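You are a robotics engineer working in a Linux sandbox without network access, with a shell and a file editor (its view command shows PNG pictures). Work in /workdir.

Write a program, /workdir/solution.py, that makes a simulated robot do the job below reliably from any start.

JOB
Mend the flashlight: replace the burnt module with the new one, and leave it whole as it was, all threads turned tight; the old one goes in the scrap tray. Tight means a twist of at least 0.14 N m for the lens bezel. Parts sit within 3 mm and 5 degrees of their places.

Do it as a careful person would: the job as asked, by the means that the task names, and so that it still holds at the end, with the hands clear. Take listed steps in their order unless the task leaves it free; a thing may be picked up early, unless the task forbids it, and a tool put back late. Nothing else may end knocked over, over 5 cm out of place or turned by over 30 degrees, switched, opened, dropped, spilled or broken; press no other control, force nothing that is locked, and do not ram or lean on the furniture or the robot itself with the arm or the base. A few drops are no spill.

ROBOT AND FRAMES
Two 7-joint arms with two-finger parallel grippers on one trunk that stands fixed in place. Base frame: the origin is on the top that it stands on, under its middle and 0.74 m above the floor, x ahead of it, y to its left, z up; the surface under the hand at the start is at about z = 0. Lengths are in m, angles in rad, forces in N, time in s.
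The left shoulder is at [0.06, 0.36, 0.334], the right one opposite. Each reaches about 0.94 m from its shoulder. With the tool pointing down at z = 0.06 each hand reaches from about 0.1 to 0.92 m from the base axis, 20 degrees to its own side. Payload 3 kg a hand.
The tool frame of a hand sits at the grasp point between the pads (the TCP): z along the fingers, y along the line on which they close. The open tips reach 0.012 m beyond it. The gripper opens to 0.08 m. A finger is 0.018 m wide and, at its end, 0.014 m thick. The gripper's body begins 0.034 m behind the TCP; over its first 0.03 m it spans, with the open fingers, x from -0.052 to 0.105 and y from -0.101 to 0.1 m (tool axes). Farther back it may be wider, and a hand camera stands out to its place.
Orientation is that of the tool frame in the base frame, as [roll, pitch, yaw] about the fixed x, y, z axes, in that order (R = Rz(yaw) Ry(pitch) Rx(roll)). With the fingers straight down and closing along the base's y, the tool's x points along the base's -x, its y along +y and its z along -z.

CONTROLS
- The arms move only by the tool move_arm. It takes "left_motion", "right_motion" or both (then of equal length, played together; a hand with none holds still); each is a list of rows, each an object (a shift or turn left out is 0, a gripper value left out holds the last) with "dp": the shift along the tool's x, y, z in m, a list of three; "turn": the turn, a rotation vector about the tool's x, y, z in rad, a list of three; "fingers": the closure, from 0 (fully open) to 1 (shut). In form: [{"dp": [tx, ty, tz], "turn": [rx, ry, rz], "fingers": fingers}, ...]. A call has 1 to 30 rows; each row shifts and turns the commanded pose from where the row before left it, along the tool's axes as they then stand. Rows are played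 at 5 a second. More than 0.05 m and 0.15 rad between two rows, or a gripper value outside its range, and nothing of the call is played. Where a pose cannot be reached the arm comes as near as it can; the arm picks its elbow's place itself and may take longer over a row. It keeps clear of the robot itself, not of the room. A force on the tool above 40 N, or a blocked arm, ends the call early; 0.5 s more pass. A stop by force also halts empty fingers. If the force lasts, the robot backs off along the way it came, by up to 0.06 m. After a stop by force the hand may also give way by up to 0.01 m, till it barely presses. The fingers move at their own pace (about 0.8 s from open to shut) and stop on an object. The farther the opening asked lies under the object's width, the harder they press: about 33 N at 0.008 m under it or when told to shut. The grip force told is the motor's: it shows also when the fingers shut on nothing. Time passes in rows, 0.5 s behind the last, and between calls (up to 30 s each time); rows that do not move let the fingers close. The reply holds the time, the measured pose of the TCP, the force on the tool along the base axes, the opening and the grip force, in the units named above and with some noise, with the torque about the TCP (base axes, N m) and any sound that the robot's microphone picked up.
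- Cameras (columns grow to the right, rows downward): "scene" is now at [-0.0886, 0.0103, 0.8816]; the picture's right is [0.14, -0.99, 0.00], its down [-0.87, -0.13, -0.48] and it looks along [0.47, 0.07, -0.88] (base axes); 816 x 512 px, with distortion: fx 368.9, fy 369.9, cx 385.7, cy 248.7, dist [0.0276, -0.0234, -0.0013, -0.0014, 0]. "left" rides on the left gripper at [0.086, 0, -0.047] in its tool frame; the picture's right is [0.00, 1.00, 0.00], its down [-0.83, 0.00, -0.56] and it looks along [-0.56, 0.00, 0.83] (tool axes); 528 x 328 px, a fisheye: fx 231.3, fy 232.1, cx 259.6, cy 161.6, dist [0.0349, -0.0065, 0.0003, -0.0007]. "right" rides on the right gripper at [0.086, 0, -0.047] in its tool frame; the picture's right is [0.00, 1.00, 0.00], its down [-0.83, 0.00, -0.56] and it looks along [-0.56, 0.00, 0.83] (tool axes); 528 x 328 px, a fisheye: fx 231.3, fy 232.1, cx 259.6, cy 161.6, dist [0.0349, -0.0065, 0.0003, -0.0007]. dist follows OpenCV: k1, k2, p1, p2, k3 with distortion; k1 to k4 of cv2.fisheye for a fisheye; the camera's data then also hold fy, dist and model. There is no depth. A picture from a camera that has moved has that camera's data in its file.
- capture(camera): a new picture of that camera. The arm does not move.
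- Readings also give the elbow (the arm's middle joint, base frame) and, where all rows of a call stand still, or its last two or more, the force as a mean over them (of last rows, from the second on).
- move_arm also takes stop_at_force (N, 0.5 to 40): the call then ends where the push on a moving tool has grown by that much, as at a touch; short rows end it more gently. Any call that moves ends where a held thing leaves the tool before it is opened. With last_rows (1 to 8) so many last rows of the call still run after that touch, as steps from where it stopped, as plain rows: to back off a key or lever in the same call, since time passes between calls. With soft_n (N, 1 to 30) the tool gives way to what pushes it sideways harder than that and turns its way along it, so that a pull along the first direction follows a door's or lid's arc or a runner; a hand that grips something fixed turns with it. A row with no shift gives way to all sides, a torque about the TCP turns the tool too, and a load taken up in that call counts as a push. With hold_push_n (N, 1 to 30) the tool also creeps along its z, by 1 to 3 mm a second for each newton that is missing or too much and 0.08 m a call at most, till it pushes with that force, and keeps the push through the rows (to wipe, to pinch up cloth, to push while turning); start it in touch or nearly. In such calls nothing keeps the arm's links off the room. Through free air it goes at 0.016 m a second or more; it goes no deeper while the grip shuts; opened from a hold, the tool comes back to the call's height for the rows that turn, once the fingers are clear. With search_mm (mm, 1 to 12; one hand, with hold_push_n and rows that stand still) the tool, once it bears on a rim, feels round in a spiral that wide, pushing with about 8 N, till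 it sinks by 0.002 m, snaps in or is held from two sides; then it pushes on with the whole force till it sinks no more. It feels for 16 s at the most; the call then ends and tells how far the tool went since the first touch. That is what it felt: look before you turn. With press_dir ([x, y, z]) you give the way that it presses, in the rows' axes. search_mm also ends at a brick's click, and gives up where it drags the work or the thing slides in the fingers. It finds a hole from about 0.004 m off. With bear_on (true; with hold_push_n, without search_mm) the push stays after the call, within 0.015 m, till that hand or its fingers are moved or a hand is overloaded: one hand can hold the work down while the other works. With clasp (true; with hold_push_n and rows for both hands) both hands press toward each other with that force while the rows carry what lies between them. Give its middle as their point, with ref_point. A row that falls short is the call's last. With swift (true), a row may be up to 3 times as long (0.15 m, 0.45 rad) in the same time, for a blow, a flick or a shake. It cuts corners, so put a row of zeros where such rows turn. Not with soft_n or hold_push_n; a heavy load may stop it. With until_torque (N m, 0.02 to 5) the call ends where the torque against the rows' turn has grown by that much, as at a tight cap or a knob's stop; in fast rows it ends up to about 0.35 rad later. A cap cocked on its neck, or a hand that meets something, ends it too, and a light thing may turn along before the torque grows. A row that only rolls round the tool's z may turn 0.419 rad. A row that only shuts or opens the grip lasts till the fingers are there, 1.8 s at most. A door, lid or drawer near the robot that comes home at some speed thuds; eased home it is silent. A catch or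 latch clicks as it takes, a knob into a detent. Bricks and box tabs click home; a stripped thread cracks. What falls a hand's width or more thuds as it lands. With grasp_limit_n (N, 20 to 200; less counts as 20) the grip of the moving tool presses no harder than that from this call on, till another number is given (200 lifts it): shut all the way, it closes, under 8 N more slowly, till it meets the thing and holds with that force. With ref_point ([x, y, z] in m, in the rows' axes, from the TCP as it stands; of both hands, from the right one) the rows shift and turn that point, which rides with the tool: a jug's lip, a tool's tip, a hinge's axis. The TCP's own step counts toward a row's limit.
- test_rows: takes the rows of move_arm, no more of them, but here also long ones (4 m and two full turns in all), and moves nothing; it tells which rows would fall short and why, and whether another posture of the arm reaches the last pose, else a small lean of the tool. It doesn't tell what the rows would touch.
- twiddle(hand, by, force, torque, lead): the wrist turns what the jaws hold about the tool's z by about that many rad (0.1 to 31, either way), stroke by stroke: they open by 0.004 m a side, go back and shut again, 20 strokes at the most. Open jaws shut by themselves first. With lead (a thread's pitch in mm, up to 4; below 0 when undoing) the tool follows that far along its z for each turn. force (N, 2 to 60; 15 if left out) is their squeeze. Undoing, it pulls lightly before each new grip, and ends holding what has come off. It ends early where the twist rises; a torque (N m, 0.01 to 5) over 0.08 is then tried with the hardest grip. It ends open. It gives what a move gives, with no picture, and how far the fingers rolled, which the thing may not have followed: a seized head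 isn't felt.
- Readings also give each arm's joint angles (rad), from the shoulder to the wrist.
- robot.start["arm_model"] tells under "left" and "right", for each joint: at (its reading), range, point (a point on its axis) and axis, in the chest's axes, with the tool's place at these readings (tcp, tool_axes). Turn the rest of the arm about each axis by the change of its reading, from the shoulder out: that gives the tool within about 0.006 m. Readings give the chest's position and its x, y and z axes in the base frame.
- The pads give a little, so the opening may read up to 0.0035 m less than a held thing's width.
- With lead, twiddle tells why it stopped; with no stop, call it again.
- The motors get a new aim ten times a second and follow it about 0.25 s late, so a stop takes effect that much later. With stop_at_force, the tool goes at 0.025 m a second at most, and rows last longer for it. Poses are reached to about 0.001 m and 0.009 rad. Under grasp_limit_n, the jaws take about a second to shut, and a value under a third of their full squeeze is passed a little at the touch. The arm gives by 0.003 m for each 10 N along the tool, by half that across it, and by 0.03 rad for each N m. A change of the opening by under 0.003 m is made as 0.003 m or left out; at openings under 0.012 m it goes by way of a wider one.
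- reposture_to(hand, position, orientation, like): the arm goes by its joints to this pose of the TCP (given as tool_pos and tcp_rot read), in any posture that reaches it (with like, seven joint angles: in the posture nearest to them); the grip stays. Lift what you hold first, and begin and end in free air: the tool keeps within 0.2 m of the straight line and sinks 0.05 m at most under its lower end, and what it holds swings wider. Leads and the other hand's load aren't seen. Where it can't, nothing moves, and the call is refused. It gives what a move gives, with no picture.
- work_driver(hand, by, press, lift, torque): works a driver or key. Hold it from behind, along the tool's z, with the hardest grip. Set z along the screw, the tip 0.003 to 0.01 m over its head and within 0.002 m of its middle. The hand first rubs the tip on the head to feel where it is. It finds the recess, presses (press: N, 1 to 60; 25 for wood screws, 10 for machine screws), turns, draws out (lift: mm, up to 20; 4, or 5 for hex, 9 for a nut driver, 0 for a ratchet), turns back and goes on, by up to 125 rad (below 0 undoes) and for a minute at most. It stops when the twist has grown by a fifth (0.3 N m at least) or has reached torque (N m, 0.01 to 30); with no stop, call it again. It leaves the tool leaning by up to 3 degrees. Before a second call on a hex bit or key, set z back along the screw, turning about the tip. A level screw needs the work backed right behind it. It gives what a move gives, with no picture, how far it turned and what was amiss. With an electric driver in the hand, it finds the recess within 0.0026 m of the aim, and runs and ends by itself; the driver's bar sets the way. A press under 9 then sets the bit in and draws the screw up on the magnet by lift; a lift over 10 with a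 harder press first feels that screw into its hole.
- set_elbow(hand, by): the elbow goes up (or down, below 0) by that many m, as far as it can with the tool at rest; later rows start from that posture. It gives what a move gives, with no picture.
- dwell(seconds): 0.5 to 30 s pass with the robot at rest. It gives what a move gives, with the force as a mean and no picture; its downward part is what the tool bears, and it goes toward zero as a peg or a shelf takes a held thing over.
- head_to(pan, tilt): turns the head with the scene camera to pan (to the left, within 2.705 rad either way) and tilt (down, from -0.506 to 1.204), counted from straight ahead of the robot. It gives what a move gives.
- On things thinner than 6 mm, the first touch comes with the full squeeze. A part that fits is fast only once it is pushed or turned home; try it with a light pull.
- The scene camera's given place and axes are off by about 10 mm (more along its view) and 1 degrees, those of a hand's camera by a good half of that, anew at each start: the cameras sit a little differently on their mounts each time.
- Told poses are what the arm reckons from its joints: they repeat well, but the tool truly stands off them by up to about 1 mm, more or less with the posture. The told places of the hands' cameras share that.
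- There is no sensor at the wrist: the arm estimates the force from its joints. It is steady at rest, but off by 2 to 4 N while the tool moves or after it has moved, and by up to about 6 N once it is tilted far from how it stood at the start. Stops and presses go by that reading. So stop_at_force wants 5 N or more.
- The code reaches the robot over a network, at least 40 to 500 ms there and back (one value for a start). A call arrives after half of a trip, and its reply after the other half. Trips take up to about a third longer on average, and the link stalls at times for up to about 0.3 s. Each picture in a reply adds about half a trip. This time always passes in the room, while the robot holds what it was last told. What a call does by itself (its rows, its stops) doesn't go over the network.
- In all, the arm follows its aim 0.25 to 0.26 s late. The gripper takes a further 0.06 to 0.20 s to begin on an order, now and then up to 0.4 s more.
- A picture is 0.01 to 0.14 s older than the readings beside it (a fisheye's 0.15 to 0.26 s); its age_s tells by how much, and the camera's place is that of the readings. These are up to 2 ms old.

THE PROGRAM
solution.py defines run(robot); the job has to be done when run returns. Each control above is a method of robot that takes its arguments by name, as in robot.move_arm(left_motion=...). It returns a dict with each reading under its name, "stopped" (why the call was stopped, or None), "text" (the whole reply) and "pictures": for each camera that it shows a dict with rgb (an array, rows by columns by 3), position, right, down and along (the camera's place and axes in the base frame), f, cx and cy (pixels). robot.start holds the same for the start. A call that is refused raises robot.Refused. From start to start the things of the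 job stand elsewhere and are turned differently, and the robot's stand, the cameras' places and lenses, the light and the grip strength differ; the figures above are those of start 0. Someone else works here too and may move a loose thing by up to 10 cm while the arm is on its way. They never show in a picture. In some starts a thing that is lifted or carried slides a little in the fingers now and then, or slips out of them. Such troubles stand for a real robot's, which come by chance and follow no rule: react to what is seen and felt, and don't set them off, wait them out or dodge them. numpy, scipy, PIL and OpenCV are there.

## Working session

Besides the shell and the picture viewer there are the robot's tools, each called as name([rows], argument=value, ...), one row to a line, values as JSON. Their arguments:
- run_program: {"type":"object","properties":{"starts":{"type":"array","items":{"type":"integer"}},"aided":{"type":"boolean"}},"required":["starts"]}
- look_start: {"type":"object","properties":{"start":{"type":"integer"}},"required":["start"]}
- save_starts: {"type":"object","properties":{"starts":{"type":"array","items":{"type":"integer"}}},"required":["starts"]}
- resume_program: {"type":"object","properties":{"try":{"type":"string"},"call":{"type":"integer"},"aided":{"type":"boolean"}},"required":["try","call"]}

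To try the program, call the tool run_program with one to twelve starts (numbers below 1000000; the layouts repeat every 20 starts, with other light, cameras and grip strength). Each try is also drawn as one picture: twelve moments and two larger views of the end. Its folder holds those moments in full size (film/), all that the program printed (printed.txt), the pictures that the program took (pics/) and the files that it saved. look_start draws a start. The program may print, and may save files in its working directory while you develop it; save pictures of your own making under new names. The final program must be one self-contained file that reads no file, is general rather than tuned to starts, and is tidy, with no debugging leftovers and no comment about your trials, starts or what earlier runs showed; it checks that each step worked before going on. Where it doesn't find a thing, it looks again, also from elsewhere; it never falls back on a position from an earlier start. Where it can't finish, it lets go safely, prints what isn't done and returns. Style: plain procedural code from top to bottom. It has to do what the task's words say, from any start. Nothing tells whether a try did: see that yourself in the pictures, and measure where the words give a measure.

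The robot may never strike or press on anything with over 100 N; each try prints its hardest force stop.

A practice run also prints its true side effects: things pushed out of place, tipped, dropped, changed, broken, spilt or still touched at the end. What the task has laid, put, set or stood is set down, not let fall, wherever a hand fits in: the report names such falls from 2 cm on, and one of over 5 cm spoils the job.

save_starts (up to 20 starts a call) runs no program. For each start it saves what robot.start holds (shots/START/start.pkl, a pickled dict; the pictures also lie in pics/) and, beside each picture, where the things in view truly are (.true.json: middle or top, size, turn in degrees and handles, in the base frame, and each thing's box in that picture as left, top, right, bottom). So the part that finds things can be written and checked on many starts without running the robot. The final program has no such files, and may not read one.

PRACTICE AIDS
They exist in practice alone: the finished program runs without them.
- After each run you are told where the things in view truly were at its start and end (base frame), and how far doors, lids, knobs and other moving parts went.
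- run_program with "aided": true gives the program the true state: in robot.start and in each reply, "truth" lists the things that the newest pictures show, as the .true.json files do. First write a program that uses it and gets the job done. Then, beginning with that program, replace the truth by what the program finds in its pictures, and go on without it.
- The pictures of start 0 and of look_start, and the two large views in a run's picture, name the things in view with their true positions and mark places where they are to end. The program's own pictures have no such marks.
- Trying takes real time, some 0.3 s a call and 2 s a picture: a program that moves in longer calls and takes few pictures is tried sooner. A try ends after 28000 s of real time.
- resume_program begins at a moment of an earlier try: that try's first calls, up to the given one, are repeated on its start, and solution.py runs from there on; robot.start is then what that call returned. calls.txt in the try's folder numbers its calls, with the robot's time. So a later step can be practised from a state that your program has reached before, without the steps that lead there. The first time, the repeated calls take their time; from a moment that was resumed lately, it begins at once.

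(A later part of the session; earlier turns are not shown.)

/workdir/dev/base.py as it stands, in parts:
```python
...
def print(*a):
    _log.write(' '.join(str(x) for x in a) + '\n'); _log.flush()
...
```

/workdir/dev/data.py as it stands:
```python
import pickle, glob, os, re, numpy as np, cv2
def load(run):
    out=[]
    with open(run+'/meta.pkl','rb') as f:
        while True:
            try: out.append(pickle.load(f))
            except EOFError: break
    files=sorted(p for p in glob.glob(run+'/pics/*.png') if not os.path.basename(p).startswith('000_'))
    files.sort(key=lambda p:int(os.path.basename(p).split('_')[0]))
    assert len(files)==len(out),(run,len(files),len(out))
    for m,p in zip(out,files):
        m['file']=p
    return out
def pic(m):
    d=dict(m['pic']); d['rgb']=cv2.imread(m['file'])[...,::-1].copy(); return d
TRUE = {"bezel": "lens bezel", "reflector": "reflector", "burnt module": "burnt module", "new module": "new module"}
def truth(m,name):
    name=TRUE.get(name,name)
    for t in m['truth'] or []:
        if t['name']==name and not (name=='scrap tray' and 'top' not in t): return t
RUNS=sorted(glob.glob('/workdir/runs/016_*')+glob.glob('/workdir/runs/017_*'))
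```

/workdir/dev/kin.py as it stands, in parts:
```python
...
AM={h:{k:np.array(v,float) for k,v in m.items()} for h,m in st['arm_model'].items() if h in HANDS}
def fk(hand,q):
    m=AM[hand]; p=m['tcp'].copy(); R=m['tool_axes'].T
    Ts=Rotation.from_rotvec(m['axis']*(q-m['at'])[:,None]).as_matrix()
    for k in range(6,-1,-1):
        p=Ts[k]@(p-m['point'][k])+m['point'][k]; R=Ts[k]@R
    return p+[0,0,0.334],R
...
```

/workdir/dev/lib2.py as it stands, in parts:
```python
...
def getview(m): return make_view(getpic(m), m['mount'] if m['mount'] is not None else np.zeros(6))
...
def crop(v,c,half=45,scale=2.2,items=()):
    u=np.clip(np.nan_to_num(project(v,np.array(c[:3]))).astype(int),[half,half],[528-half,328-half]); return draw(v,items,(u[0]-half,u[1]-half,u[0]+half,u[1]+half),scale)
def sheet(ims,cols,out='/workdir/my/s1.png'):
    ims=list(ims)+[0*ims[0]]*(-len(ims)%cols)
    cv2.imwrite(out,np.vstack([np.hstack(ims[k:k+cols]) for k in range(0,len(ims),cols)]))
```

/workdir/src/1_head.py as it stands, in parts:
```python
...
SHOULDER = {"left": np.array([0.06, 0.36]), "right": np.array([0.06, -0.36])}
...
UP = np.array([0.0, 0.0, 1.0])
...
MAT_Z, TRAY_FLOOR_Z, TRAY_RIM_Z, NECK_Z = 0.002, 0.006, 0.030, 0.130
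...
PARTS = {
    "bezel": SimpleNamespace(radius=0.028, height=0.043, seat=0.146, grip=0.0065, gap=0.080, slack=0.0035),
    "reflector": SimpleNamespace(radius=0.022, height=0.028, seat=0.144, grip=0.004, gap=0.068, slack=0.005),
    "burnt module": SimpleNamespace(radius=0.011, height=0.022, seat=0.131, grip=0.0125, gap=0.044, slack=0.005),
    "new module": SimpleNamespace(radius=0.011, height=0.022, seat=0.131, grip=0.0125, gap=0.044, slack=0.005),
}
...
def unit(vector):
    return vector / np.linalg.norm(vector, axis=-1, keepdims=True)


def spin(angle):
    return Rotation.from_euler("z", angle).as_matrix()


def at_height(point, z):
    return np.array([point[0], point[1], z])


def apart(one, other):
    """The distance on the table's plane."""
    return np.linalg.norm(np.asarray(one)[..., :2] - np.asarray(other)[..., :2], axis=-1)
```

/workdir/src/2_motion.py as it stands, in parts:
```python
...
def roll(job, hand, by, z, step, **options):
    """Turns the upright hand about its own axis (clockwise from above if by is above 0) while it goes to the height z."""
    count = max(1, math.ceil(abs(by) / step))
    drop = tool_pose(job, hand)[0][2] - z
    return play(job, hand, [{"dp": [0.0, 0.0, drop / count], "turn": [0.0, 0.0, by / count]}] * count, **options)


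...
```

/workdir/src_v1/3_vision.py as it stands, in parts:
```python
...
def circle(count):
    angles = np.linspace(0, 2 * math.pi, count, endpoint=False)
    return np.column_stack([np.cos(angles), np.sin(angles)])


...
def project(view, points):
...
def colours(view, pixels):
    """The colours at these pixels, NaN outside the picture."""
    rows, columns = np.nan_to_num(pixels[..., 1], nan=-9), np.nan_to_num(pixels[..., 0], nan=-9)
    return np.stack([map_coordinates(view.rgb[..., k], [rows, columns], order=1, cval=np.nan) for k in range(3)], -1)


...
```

View /workdir/runs/022_start4/film.png

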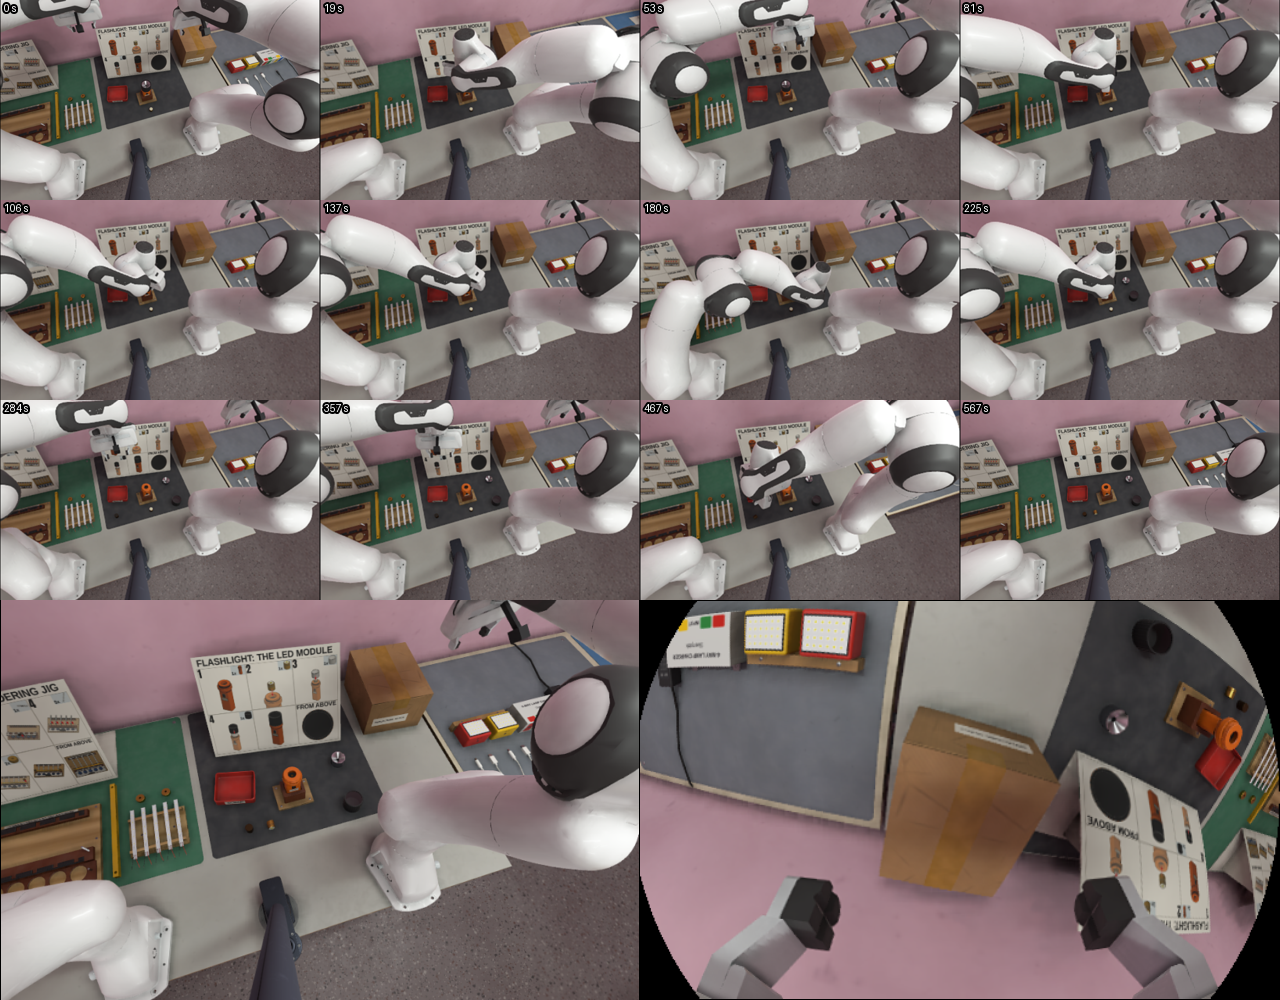

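```bash
cd /workdir/dev && cat > f4.py <<'E'
from kin import *
def joints(hand,q):
    m=AM[hand]; Ts=Rotation.from_rotvec(m['axis']*(q-m['at'])[:,None]).as_matrix()
    P=[];A=[]
    for j in range(7):
        p=m['point'][j].copy(); a=m['axis'][j].copy()
        for k in range(j-1,-1,-1):
            p=Ts[k]@(p-m['point'][k])+m['point'][k]; a=Ts[k]@a
        P.append(p+[0,0,0.334]);A.append(a)
    return np.array(P),np.array(A)
if __name__=='__main__':
  rows=[]
  for run in sorted(glob.glob('/workdir/runs/019*')+glob.glob('/workdir/runs/02*')):
    for m in load(run):
        h=m['camera']
        if h=='scene' or m['read'][h+'_tool_pos'][2]>0.13: continue
        q=np.array(m['read'][h+'_joint angles']); P,A=joints(h,q); tcp,R=fk(h,q); b=-R[:,2]
        W=P[5]+A[5]*((P[4]-P[5])@A[5])
        W7=tcp+0.207*b
        S=at_height(SHOULDER[h],0.334); rad=unit(at_height(W7-S,0)); tan=np.cross(UP,rad)
        f=A[4]*np.sign(A[4]@(P[3]-W))
        rows.append([h=='left',apart(W7,S),b@rad,b@tan,*(np.array([rad,tan,UP])@(W-W7)),*(np.array([rad,tan,UP])@f),*(np.array([rad,tan,UP])@A[5])])
  rows=np.array(rows); np.set_printoptions(linewidth=200,suppress=True,precision=2)
  print(len(rows)); r=rows[(np.hypot(rows[:,2],rows[:,3])>0.1)]; print(r[np.argsort(r[:,1])][::2]); r=rows[(np.hypot(rows[:,2],rows[:,3])<0.1)]; print(r[np.argsort(r[:,1])][::16])
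E
python3 f4.py
```

```text
196
[[ 0.    0.33 -0.18 -0.44 -0.03  0.08  0.03 -0.3  -0.08  0.95  0.92  0.24  0.31]
 [ 0.    0.35 -0.23 -0.18 -0.05  0.08  0.   -0.25 -0.15  0.96  0.83  0.48  0.29]
 [ 0.    0.39 -0.07  0.13 -0.07 -0.06  0.   -0.33 -0.09  0.94 -0.64  0.76 -0.15]
 [ 0.    0.42  0.03  0.42 -0.09 -0.01  0.01 -0.29  0.35  0.89 -0.18  0.89 -0.41]
 [ 0.    0.45 -0.06  0.29 -0.08  0.03 -0.01 -0.35  0.37  0.86  0.34  0.91 -0.25]
 [ 1.    0.47  0.31 -0.65 -0.07  0.01  0.05 -0.32 -0.38  0.87  0.45  0.75  0.49]
 [ 1.    0.5  -0.06 -0.29 -0.07  0.05  0.01 -0.46  0.02  0.89  0.57  0.78  0.27]
 [ 1.    0.5   0.04 -0.14 -0.08  0.03  0.01 -0.45  0.07  0.89  0.37  0.92  0.12]
 [ 0.    0.54  0.15 -0.01 -0.09 -0.02  0.01 -0.49 -0.13  0.86 -0.2   0.98  0.04]
 [ 1.    0.56 -0.06 -0.29 -0.08  0.04  0.01 -0.52  0.03  0.85  0.5   0.82  0.28]
 [ 1.    0.61  0.06 -0.71 -0.06  0.04  0.05 -0.58  0.    0.82  0.69  0.54  0.49]
 [ 1.    0.63  0.09 -0.12 -0.09  0.02  0.01 -0.63  0.07  0.77  0.22  0.97  0.09]
 [ 0.    0.64  0.62  0.33 -0.07  0.02  0.05 -0.65  0.33  0.68  0.01  0.91 -0.42]
 [ 0.    0.64  0.62  0.33 -0.07  0.01  0.05 -0.65  0.21  0.73 -0.09  0.93 -0.35]
 [ 0.    0.64  0.61  0.37 -0.06 -0.01  0.06 -0.63 -0.01  0.78 -0.3   0.93 -0.23]
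 [ 0.    0.65  0.61  0.37 -0.07 -0.    0.06 -0.65  0.05  0.76 -0.25  0.93 -0.27]
 [ 1.    0.65  0.1  -0.1  -0.09  0.01  0.01 -0.66  0.02  0.75  0.13  0.99  0.09]
 [ 1.    0.67  0.21 -0.68 -0.07  0.02  0.05 -0.68  0.02  0.74  0.55  0.67  0.49]
 [ 1.    0.73  0.12 -0.71 -0.07  0.03  0.04 -0.82  0.21  0.53  0.52  0.64  0.56]
 [ 1.    0.73  0.12 -0.71 -0.07  0.03  0.04 -0.8   0.21  0.56  0.55  0.63  0.55]]
[[ 1.    0.32  0.    0.   -0.09  0.   -0.   -0.24  0.    0.97  0.01  1.   -0.  ]
 [ 0.    0.37 -0.   -0.01 -0.08  0.03  0.   -0.31  0.11  0.95  0.36  0.93  0.01]
 [ 1.    0.42 -0.   -0.   -0.09  0.   -0.   -0.35  0.    0.94  0.01  1.    0.  ]
 [ 1.    0.46  0.    0.01 -0.09 -0.    0.   -0.36  0.    0.93 -0.01  1.   -0.01]
 [ 1.    0.5  -0.   -0.   -0.09  0.   -0.   -0.43  0.02  0.9   0.05  1.    0.  ]
 [ 0.    0.58 -0.   -0.   -0.09 -0.02 -0.   -0.55 -0.12  0.82 -0.21  0.98  0.  ]
 [ 1.    0.59  0.    0.   -0.08 -0.04  0.   -0.62 -0.33  0.71 -0.48  0.88 -0.  ]
 [ 1.    0.62  0.   -0.   -0.09  0.01  0.   -0.59  0.1   0.8   0.17  0.99  0.  ]
 [ 1.    0.63 -0.01  0.   -0.09 -0.01 -0.   -0.62 -0.04  0.78 -0.06  1.   -0.  ]
 [ 1.    0.66  0.   -0.   -0.09  0.01  0.   -0.66  0.08  0.75  0.12  0.99  0.  ]]
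```

```bash
cd /workdir/dev && cat > f5.py <<'E'
from lib2 import *
import pickle
G=[]
for run in sorted(glob.glob('/workdir/runs/02[1-9]*')):
    M=load(run); i=0
    while i<len(M):
        if M[i]['tag'].startswith('views_round'):
            g=M[i:i+3]; i+=3; n=g[0]['step'][0]; ts=[truth(m,n) for m in g]; ts=[t for t in ts if t]
            if ts and np.ptp([t['centre'] for t in ts],axis=0).max()<0.004 and len({tuple(np.round(m['pic']['right'],1)) for m in g})==3: G.append((run,n,ts[-1],g))
        else: i+=1
pickle.dump(G,open('groups.pkl','wb'))
for run,n,t,g in G: print(run[-11:],n,t['centre'],t['tilt'],t['yaw'],g[0]['tops'][n].round(2))
ims=[]
for run,n,t,g in G:
    if n=='bezel' : ims+=[crop(getview(m),t['centre'],75,1.3) for m in g]
sheet(ims,6)
E
python3 f5.py
```

```text
021_start13 bezel [0.33, -0.238, 0.03] 90 -15.0 [-0.87 -0.5   0.  ]
021_start13 reflector [0.392, -0.155, 0.024] 90 110.0 [-0.94 -0.34  0.  ]
021_start13 reflector [0.403, -0.169, 0.016] 180 -173.0 [-0. -0. -1.]
021_start13 reflector [0.397, -0.169, 0.024] 90 -71.0 [ 0.94  0.34 -0.  ]
021_start13 burnt module [0.423, 0.147, 0.013] 90 -30.0 [-0.5  -0.87  0.  ]
021_start13 burnt module [0.422, 0.144, 0.013] 180 -15.0 [-0. -0. -1.]
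021_start13 burnt module [0.211, -0.205, 0.013] 90 -10.0 [-0.17 -0.99 -0.  ]
021_start13 new module [0.219, 0.007, 0.013] 90 -51.0 [-0.77 -0.64  0.  ]
/021_start4 bezel [0.38, -0.309, 0.03] 90 109.0 [-0.94 -0.34  0.  ]
/021_start4 burnt module [0.255, 0.083, 0.013] 90 -160.0 [-0.34  0.94  0.  ]
/021_start4 burnt module [0.253, 0.085, 0.013] 180 116.0 [-0. -0. -1.]
022_start22 bezel [0.304, 0.21, 0.023] 0 159.0 [0. 0. 1.]
022_start22 reflector [0.435, 0.269, 0.016] 0 -79.0 [0. 0. 1.]
022_start22 burnt module [0.436, 0.153, 0.013] 0 -109.0 [0. 0. 1.]
022_start22 new module [0.267, -0.081, 0.013] 0 -122.0 [0. 0. 1.]
022_start33 bezel [0.308, -0.21, 0.03] 90 -20.0 [0.34 0.94 0.  ]
022_start33 bezel [0.329, -0.194, 0.023] 180 138.0 [-0. -0. -1.]
022_start33 bezel [0.275, -0.199, 0.03] 90 -112.0 [-0.93  0.37 -0.  ]
022_start33 bezel [0.329, -0.192, 0.023] 0 -24.0 [0. 0. 1.]
022_start33 reflector [0.463, 0.112, 0.024] 90 -50.0 [0.77 0.64 0.  ]
022_start33 reflector [0.428, 0.083, 0.024] 90 90.0 [-1.  0.  0.]
022_start33 reflector [0.412, 0.084, 0.016] 0 -165.0 [0. 0. 1.]
022_start33 burnt module [0.387, -0.139, 0.013] 90 90.0 [-1.  0.  0.]
022_start33 burnt module [0.436, 0.179, 0.013] 90 -110.0 [ 0.94 -0.34  0.  ]
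022_start33 burnt module [0.417, -0.14, 0.013] 90 -100.0 [ 0.98 -0.17  0.  ]
022_start33 burnt module [0.416, -0.139, 0.013] 90 -100.0 [ 0.98 -0.17  0.  ]
022_start33 burnt module [0.415, -0.139, 0.013] 90 -100.0 [ 0.98 -0.17  0.  ]
022_start33 new module [0.264, -0.14, 0.013] 0 -104.0 [0. 0. 1.]
/022_start4 bezel [0.242, -0.294, 0.023] 0 10.0 [0. 0. 1.]
/022_start4 reflector [0.399, -0.304, 0.016] 0 161.0 [0. 0. 1.]
/022_start4 burnt module [0.25, 0.077, 0.013] 90 -159.0 [ 0.36 -0.93  0.  ]
```

View /workdir/my/s1.png

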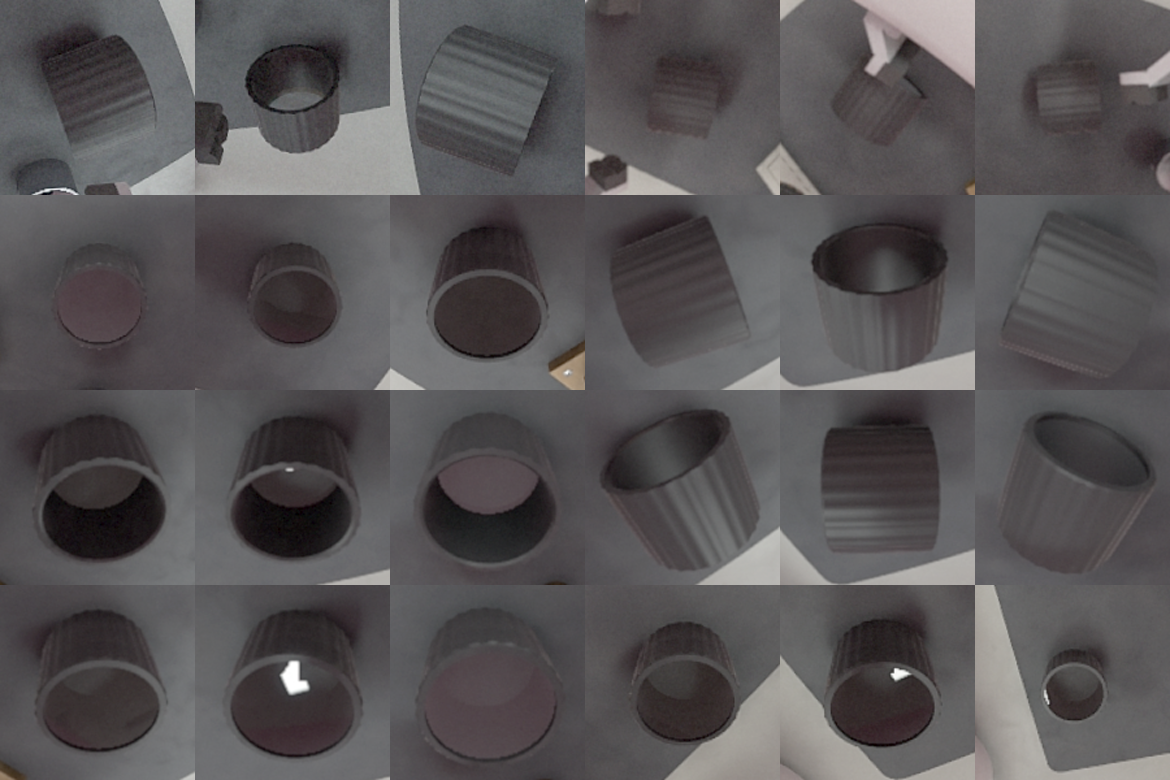

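```bash
cd /workdir/dev && cat > g1.py <<'E'
from lib2 import *
import pickle,time
from scipy.linalg import null_space
def sharpness(view, points, along, width):
    """How strongly the colour changes across edges that run along these ways."""
    across = width * unit(np.cross(along, view.eye - points))
    one, other = (colours(view, project(view, points + side * across)) for side in (-1, 1))
    return np.nan_to_num(np.linalg.norm(one - other, axis=-1) / ((one + other).mean(-1) + 20))

CL=0.3
def cylinder_match(view, name, middles, top, width):
    part, sight = PARTS[name], view.eye - middles.mean(0)
    spokes = part.radius * circle(36) @ null_space([top]).T
    facing = unit(spokes) @ sight > part.radius
    sides = spokes[facing != np.roll(facing, 1)]
    pieces = [(sides + share * part.height * top, 0 * sides + top) for share in np.linspace(-0.4, 0.4, 7)]
    for z in (-part.height / 2, part.height / 2):
        rim = spokes[facing | (sight @ top / z > 1)]
        pieces.append((rim + z * top, np.cross(top, rim)))
    points, along = map(np.vstack, zip(*pieces))
    return np.minimum(sharpness(view, middles[:, None] + points, along, width) / CL, 1).mean(-1)

def depth(name,top): return PARTS[name].height / 2 * abs(top[2]) + PARTS[name].radius * np.linalg.norm(top[:2])
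def fit_cyl(views,name,middle,span,tops):
    for step in (0.004,0.002,0.001):
        shifts=np.arange(-span,span+step/2,step)
        grid=np.stack(np.meshgrid(shifts,shifts,0.0),-1).reshape(-1,3)
        best=[]
        for top in tops:
            middles=at_height(middle,MAT_Z+depth(name,top))+grid
            s=np.mean([cylinder_match(v,name,middles,top,max(step*0.75,0.001)) for v in views],0)
            best.append((s.max(),middles[s.argmax()],top))
        score,middle,top=max(best,key=lambda b:b[0])
        tops=[UP]+[spin(a*step)@(top if top[2]==0 else max(best[1:],key=lambda b:b[0])[2]) for a in (-40,-20,0,20,40)]
        span=1.5*step
    return score,middle,top,best[0][0],max(b[0] for b in best[1:])
TOPS=[UP]+[spin(a)[:,0] for a in np.arange(0,math.pi,math.pi/12)]
MARK={'bezel':(0.0244,0.019,-1),'reflector':(0.0115,-0.014,-1),'new module':(0.0092,0.011,1),'burnt module':(0.0092,0.011,1)}
def mark(views,name,middle,top):
    r,z,end=MARK[name]; out=[]
    for v in views:
        sight=unit(v.eye-middle)
        if end*sight@top>0.4:
            spokes=r*circle(36)@null_space([top]).T
            c=sharpness(v,middle+spokes+z*top,np.cross(top,spokes),0.001)
            out.append(np.percentile(c[spokes@sight<-0.15*r] if name=='bezel' else c,50).round(2))
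    return out
if __name__=='__main__':
  G=pickle.load(open('groups.pkl','rb')); rng=np.random.default_rng(0)
  for run,n,t,g in sorted(G,key=lambda g:(g[1],g[2]['tilt'])):
    V=[getview(m) for m in g]; c=np.array(t['centre']); t0=time.time()
    s,m,top,su,sl=fit_cyl(V,n,c+rng.uniform(-0.015,0.015,3),0.024,TOPS)
    a=(math.degrees(math.atan2(top[1],top[0]))-t['yaw'])%180-90 if top[2]==0 else 0
    if top@g[0]['tops'][n]<0: top=-top
    s0=fit_cyl(V,n,c+[0.0,0.07,0],0.016,TOPS)[0]
    print(run[-7:],n[:6],t['tilt'],'s %.2f up %.2f ly %.2f none %.2f'%(s,su,sl,s0),'err',(1e3*(m-c)).round(0)[:2],'ang %.0f'%a,'right',*mark(V,n,m,top),'wrong',*mark(V,n,m,-top),'%.1fs'%(time.time()-t0))
E
python3 g1.py
```

```text
start22 bezel 0 s 0.45 up 0.45 ly 0.29 none 0.15 err [0. 0.] ang 0 right wrong 0.02 0.06 0.02 0.3s
start33 bezel 0 s 0.52 up 0.52 ly 0.31 none 0.21 err [ 0. -1.] ang 0 right wrong 0.04 0.03 0.03 0.4s
_start4 bezel 0 s 0.54 up 0.54 ly 0.40 none 0.20 err [ 1. -1.] ang 0 right wrong 0.13 0.02 0.12 0.3s
start13 bezel 90 s 0.73 up 0.37 ly 0.73 none 0.29 err [1. 0.] ang -0 right 0.17 wrong 0.3s
_start4 bezel 90 s 0.24 up 0.21 ly 0.24 none 0.11 err [3. 0.] ang 3 right wrong 0.3s
start33 bezel 90 s 0.60 up 0.27 ly 0.60 none 0.18 err [ 0. -0.] ang -2 right wrong 0.02 0.3s
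start33 bezel 90 s 0.67 up 0.31 ly 0.67 none 0.19 err [-0. -0.] ang 0 right 0.02 wrong 0.01 0.3s
start33 bezel 180 s 0.50 up 0.50 ly 0.34 none 0.23 err [-0.  0.] ang 0 right 0.37 0.22 0.26 wrong 0.3s
start22 burnt  0 s 0.78 up 0.78 ly 0.56 none 0.21 err [-2.  1.] ang 0 right 0.12 0.09 0.06 wrong 0.3s
start13 burnt  90 s 0.77 up 0.52 ly 0.77 none 0.28 err [-1.  1.] ang 0 right 0.3 wrong 0.3s
start13 burnt  90 s 0.74 up 0.58 ly 0.74 none 0.21 err [1. 1.] ang 1 right wrong 0.52 0.3s
_start4 burnt  90 s 0.72 up 0.59 ly 0.72 none 0.37 err [-0. -0.] ang -0 right wrong 0.53 0.3s
start33 burnt  90 s 0.72 up 0.50 ly 0.72 none 0.36 err [ 1. -0.] ang 0 right 0.14 wrong 0.3s
start33 burnt  90 s 0.66 up 0.46 ly 0.66 none 0.36 err [1. 0.] ang -2 right 0.24 wrong 0.3s
start33 burnt  90 s 0.81 up 0.55 ly 0.81 none 0.12 err [-0.  1.] ang 2 right 0.36 wrong 0.3s
start33 burnt  90 s 0.70 up 0.50 ly 0.70 none 0.11 err [ 1. -1.] ang -0 right 0.21 wrong 0.23 0.3s
start33 burnt  90 s 0.79 up 0.57 ly 0.79 none 0.16 err [ 1. -0.] ang -0 right 0.18 wrong 0.33 0.3s
_start4 burnt  90 s 0.64 up 0.50 ly 0.64 none 0.35 err [0. 0.] ang 1 right 0.53 wrong 0.3s
start13 burnt  180 s 0.87 up 0.87 ly 0.58 none 0.27 err [-1.  1.] ang 0 right wrong 0.18 0.15 0.14 0.3s
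_start4 burnt  180 s 0.83 up 0.83 ly 0.48 none 0.42 err [-0. -0.] ang 0 right wrong 0.14 0.13 0.17 0.3s
start22 new mo 0 s 0.96 up 0.96 ly 0.67 none 0.21 err [-1.  1.] ang 0 right 0.51 0.45 0.72 wrong 0.3s
start33 new mo 0 s 0.93 up 0.93 ly 0.60 none 0.32 err [ 0. -0.] ang 0 right 0.55 0.35 0.58 wrong 0.3s
start13 new mo 90 s 0.88 up 0.69 ly 0.88 none 0.45 err [-0.  0.] ang -1 right 0.49 wrong 0.3s
start22 reflec 0 s 0.78 up 0.78 ly 0.36 none 0.24 err [-1.  1.] ang 0 right wrong 0.02 0.05 0.03 0.3s
start33 reflec 0 s 0.77 up 0.77 ly 0.39 none 0.20 err [0. 1.] ang 0 right wrong 0.04 0.02 0.04 0.3s
_start4 reflec 0 s 0.79 up 0.79 ly 0.41 none 0.16 err [-0.  1.] ang 0 right wrong 0.04 0.04 0.03 0.3s
start13 reflec 90 s 0.72 up 0.42 ly 0.72 none 0.23 err [0. 1.] ang -0 right wrong 0.09 0.3s
start13 reflec 90 s 0.71 up 0.40 ly 0.71 none 0.21 err [-0.  1.] ang 1 right 0.25 wrong 0.3s
start33 reflec 90 s 0.72 up 0.43 ly 0.72 none 0.18 err [ 1. -1.] ang -1 right 0.21 wrong 0.3s
start33 reflec 90 s 0.75 up 0.44 ly 0.75 none 0.17 err [-0.  0.] ang 0 right 0.3 wrong 0.08 0.3s
start13 reflec 180 s 0.77 up 0.77 ly 0.41 none 0.22 err [-0.  0.] ang 0 right 0.16 0.49 0.33 wrong 0.3s
```

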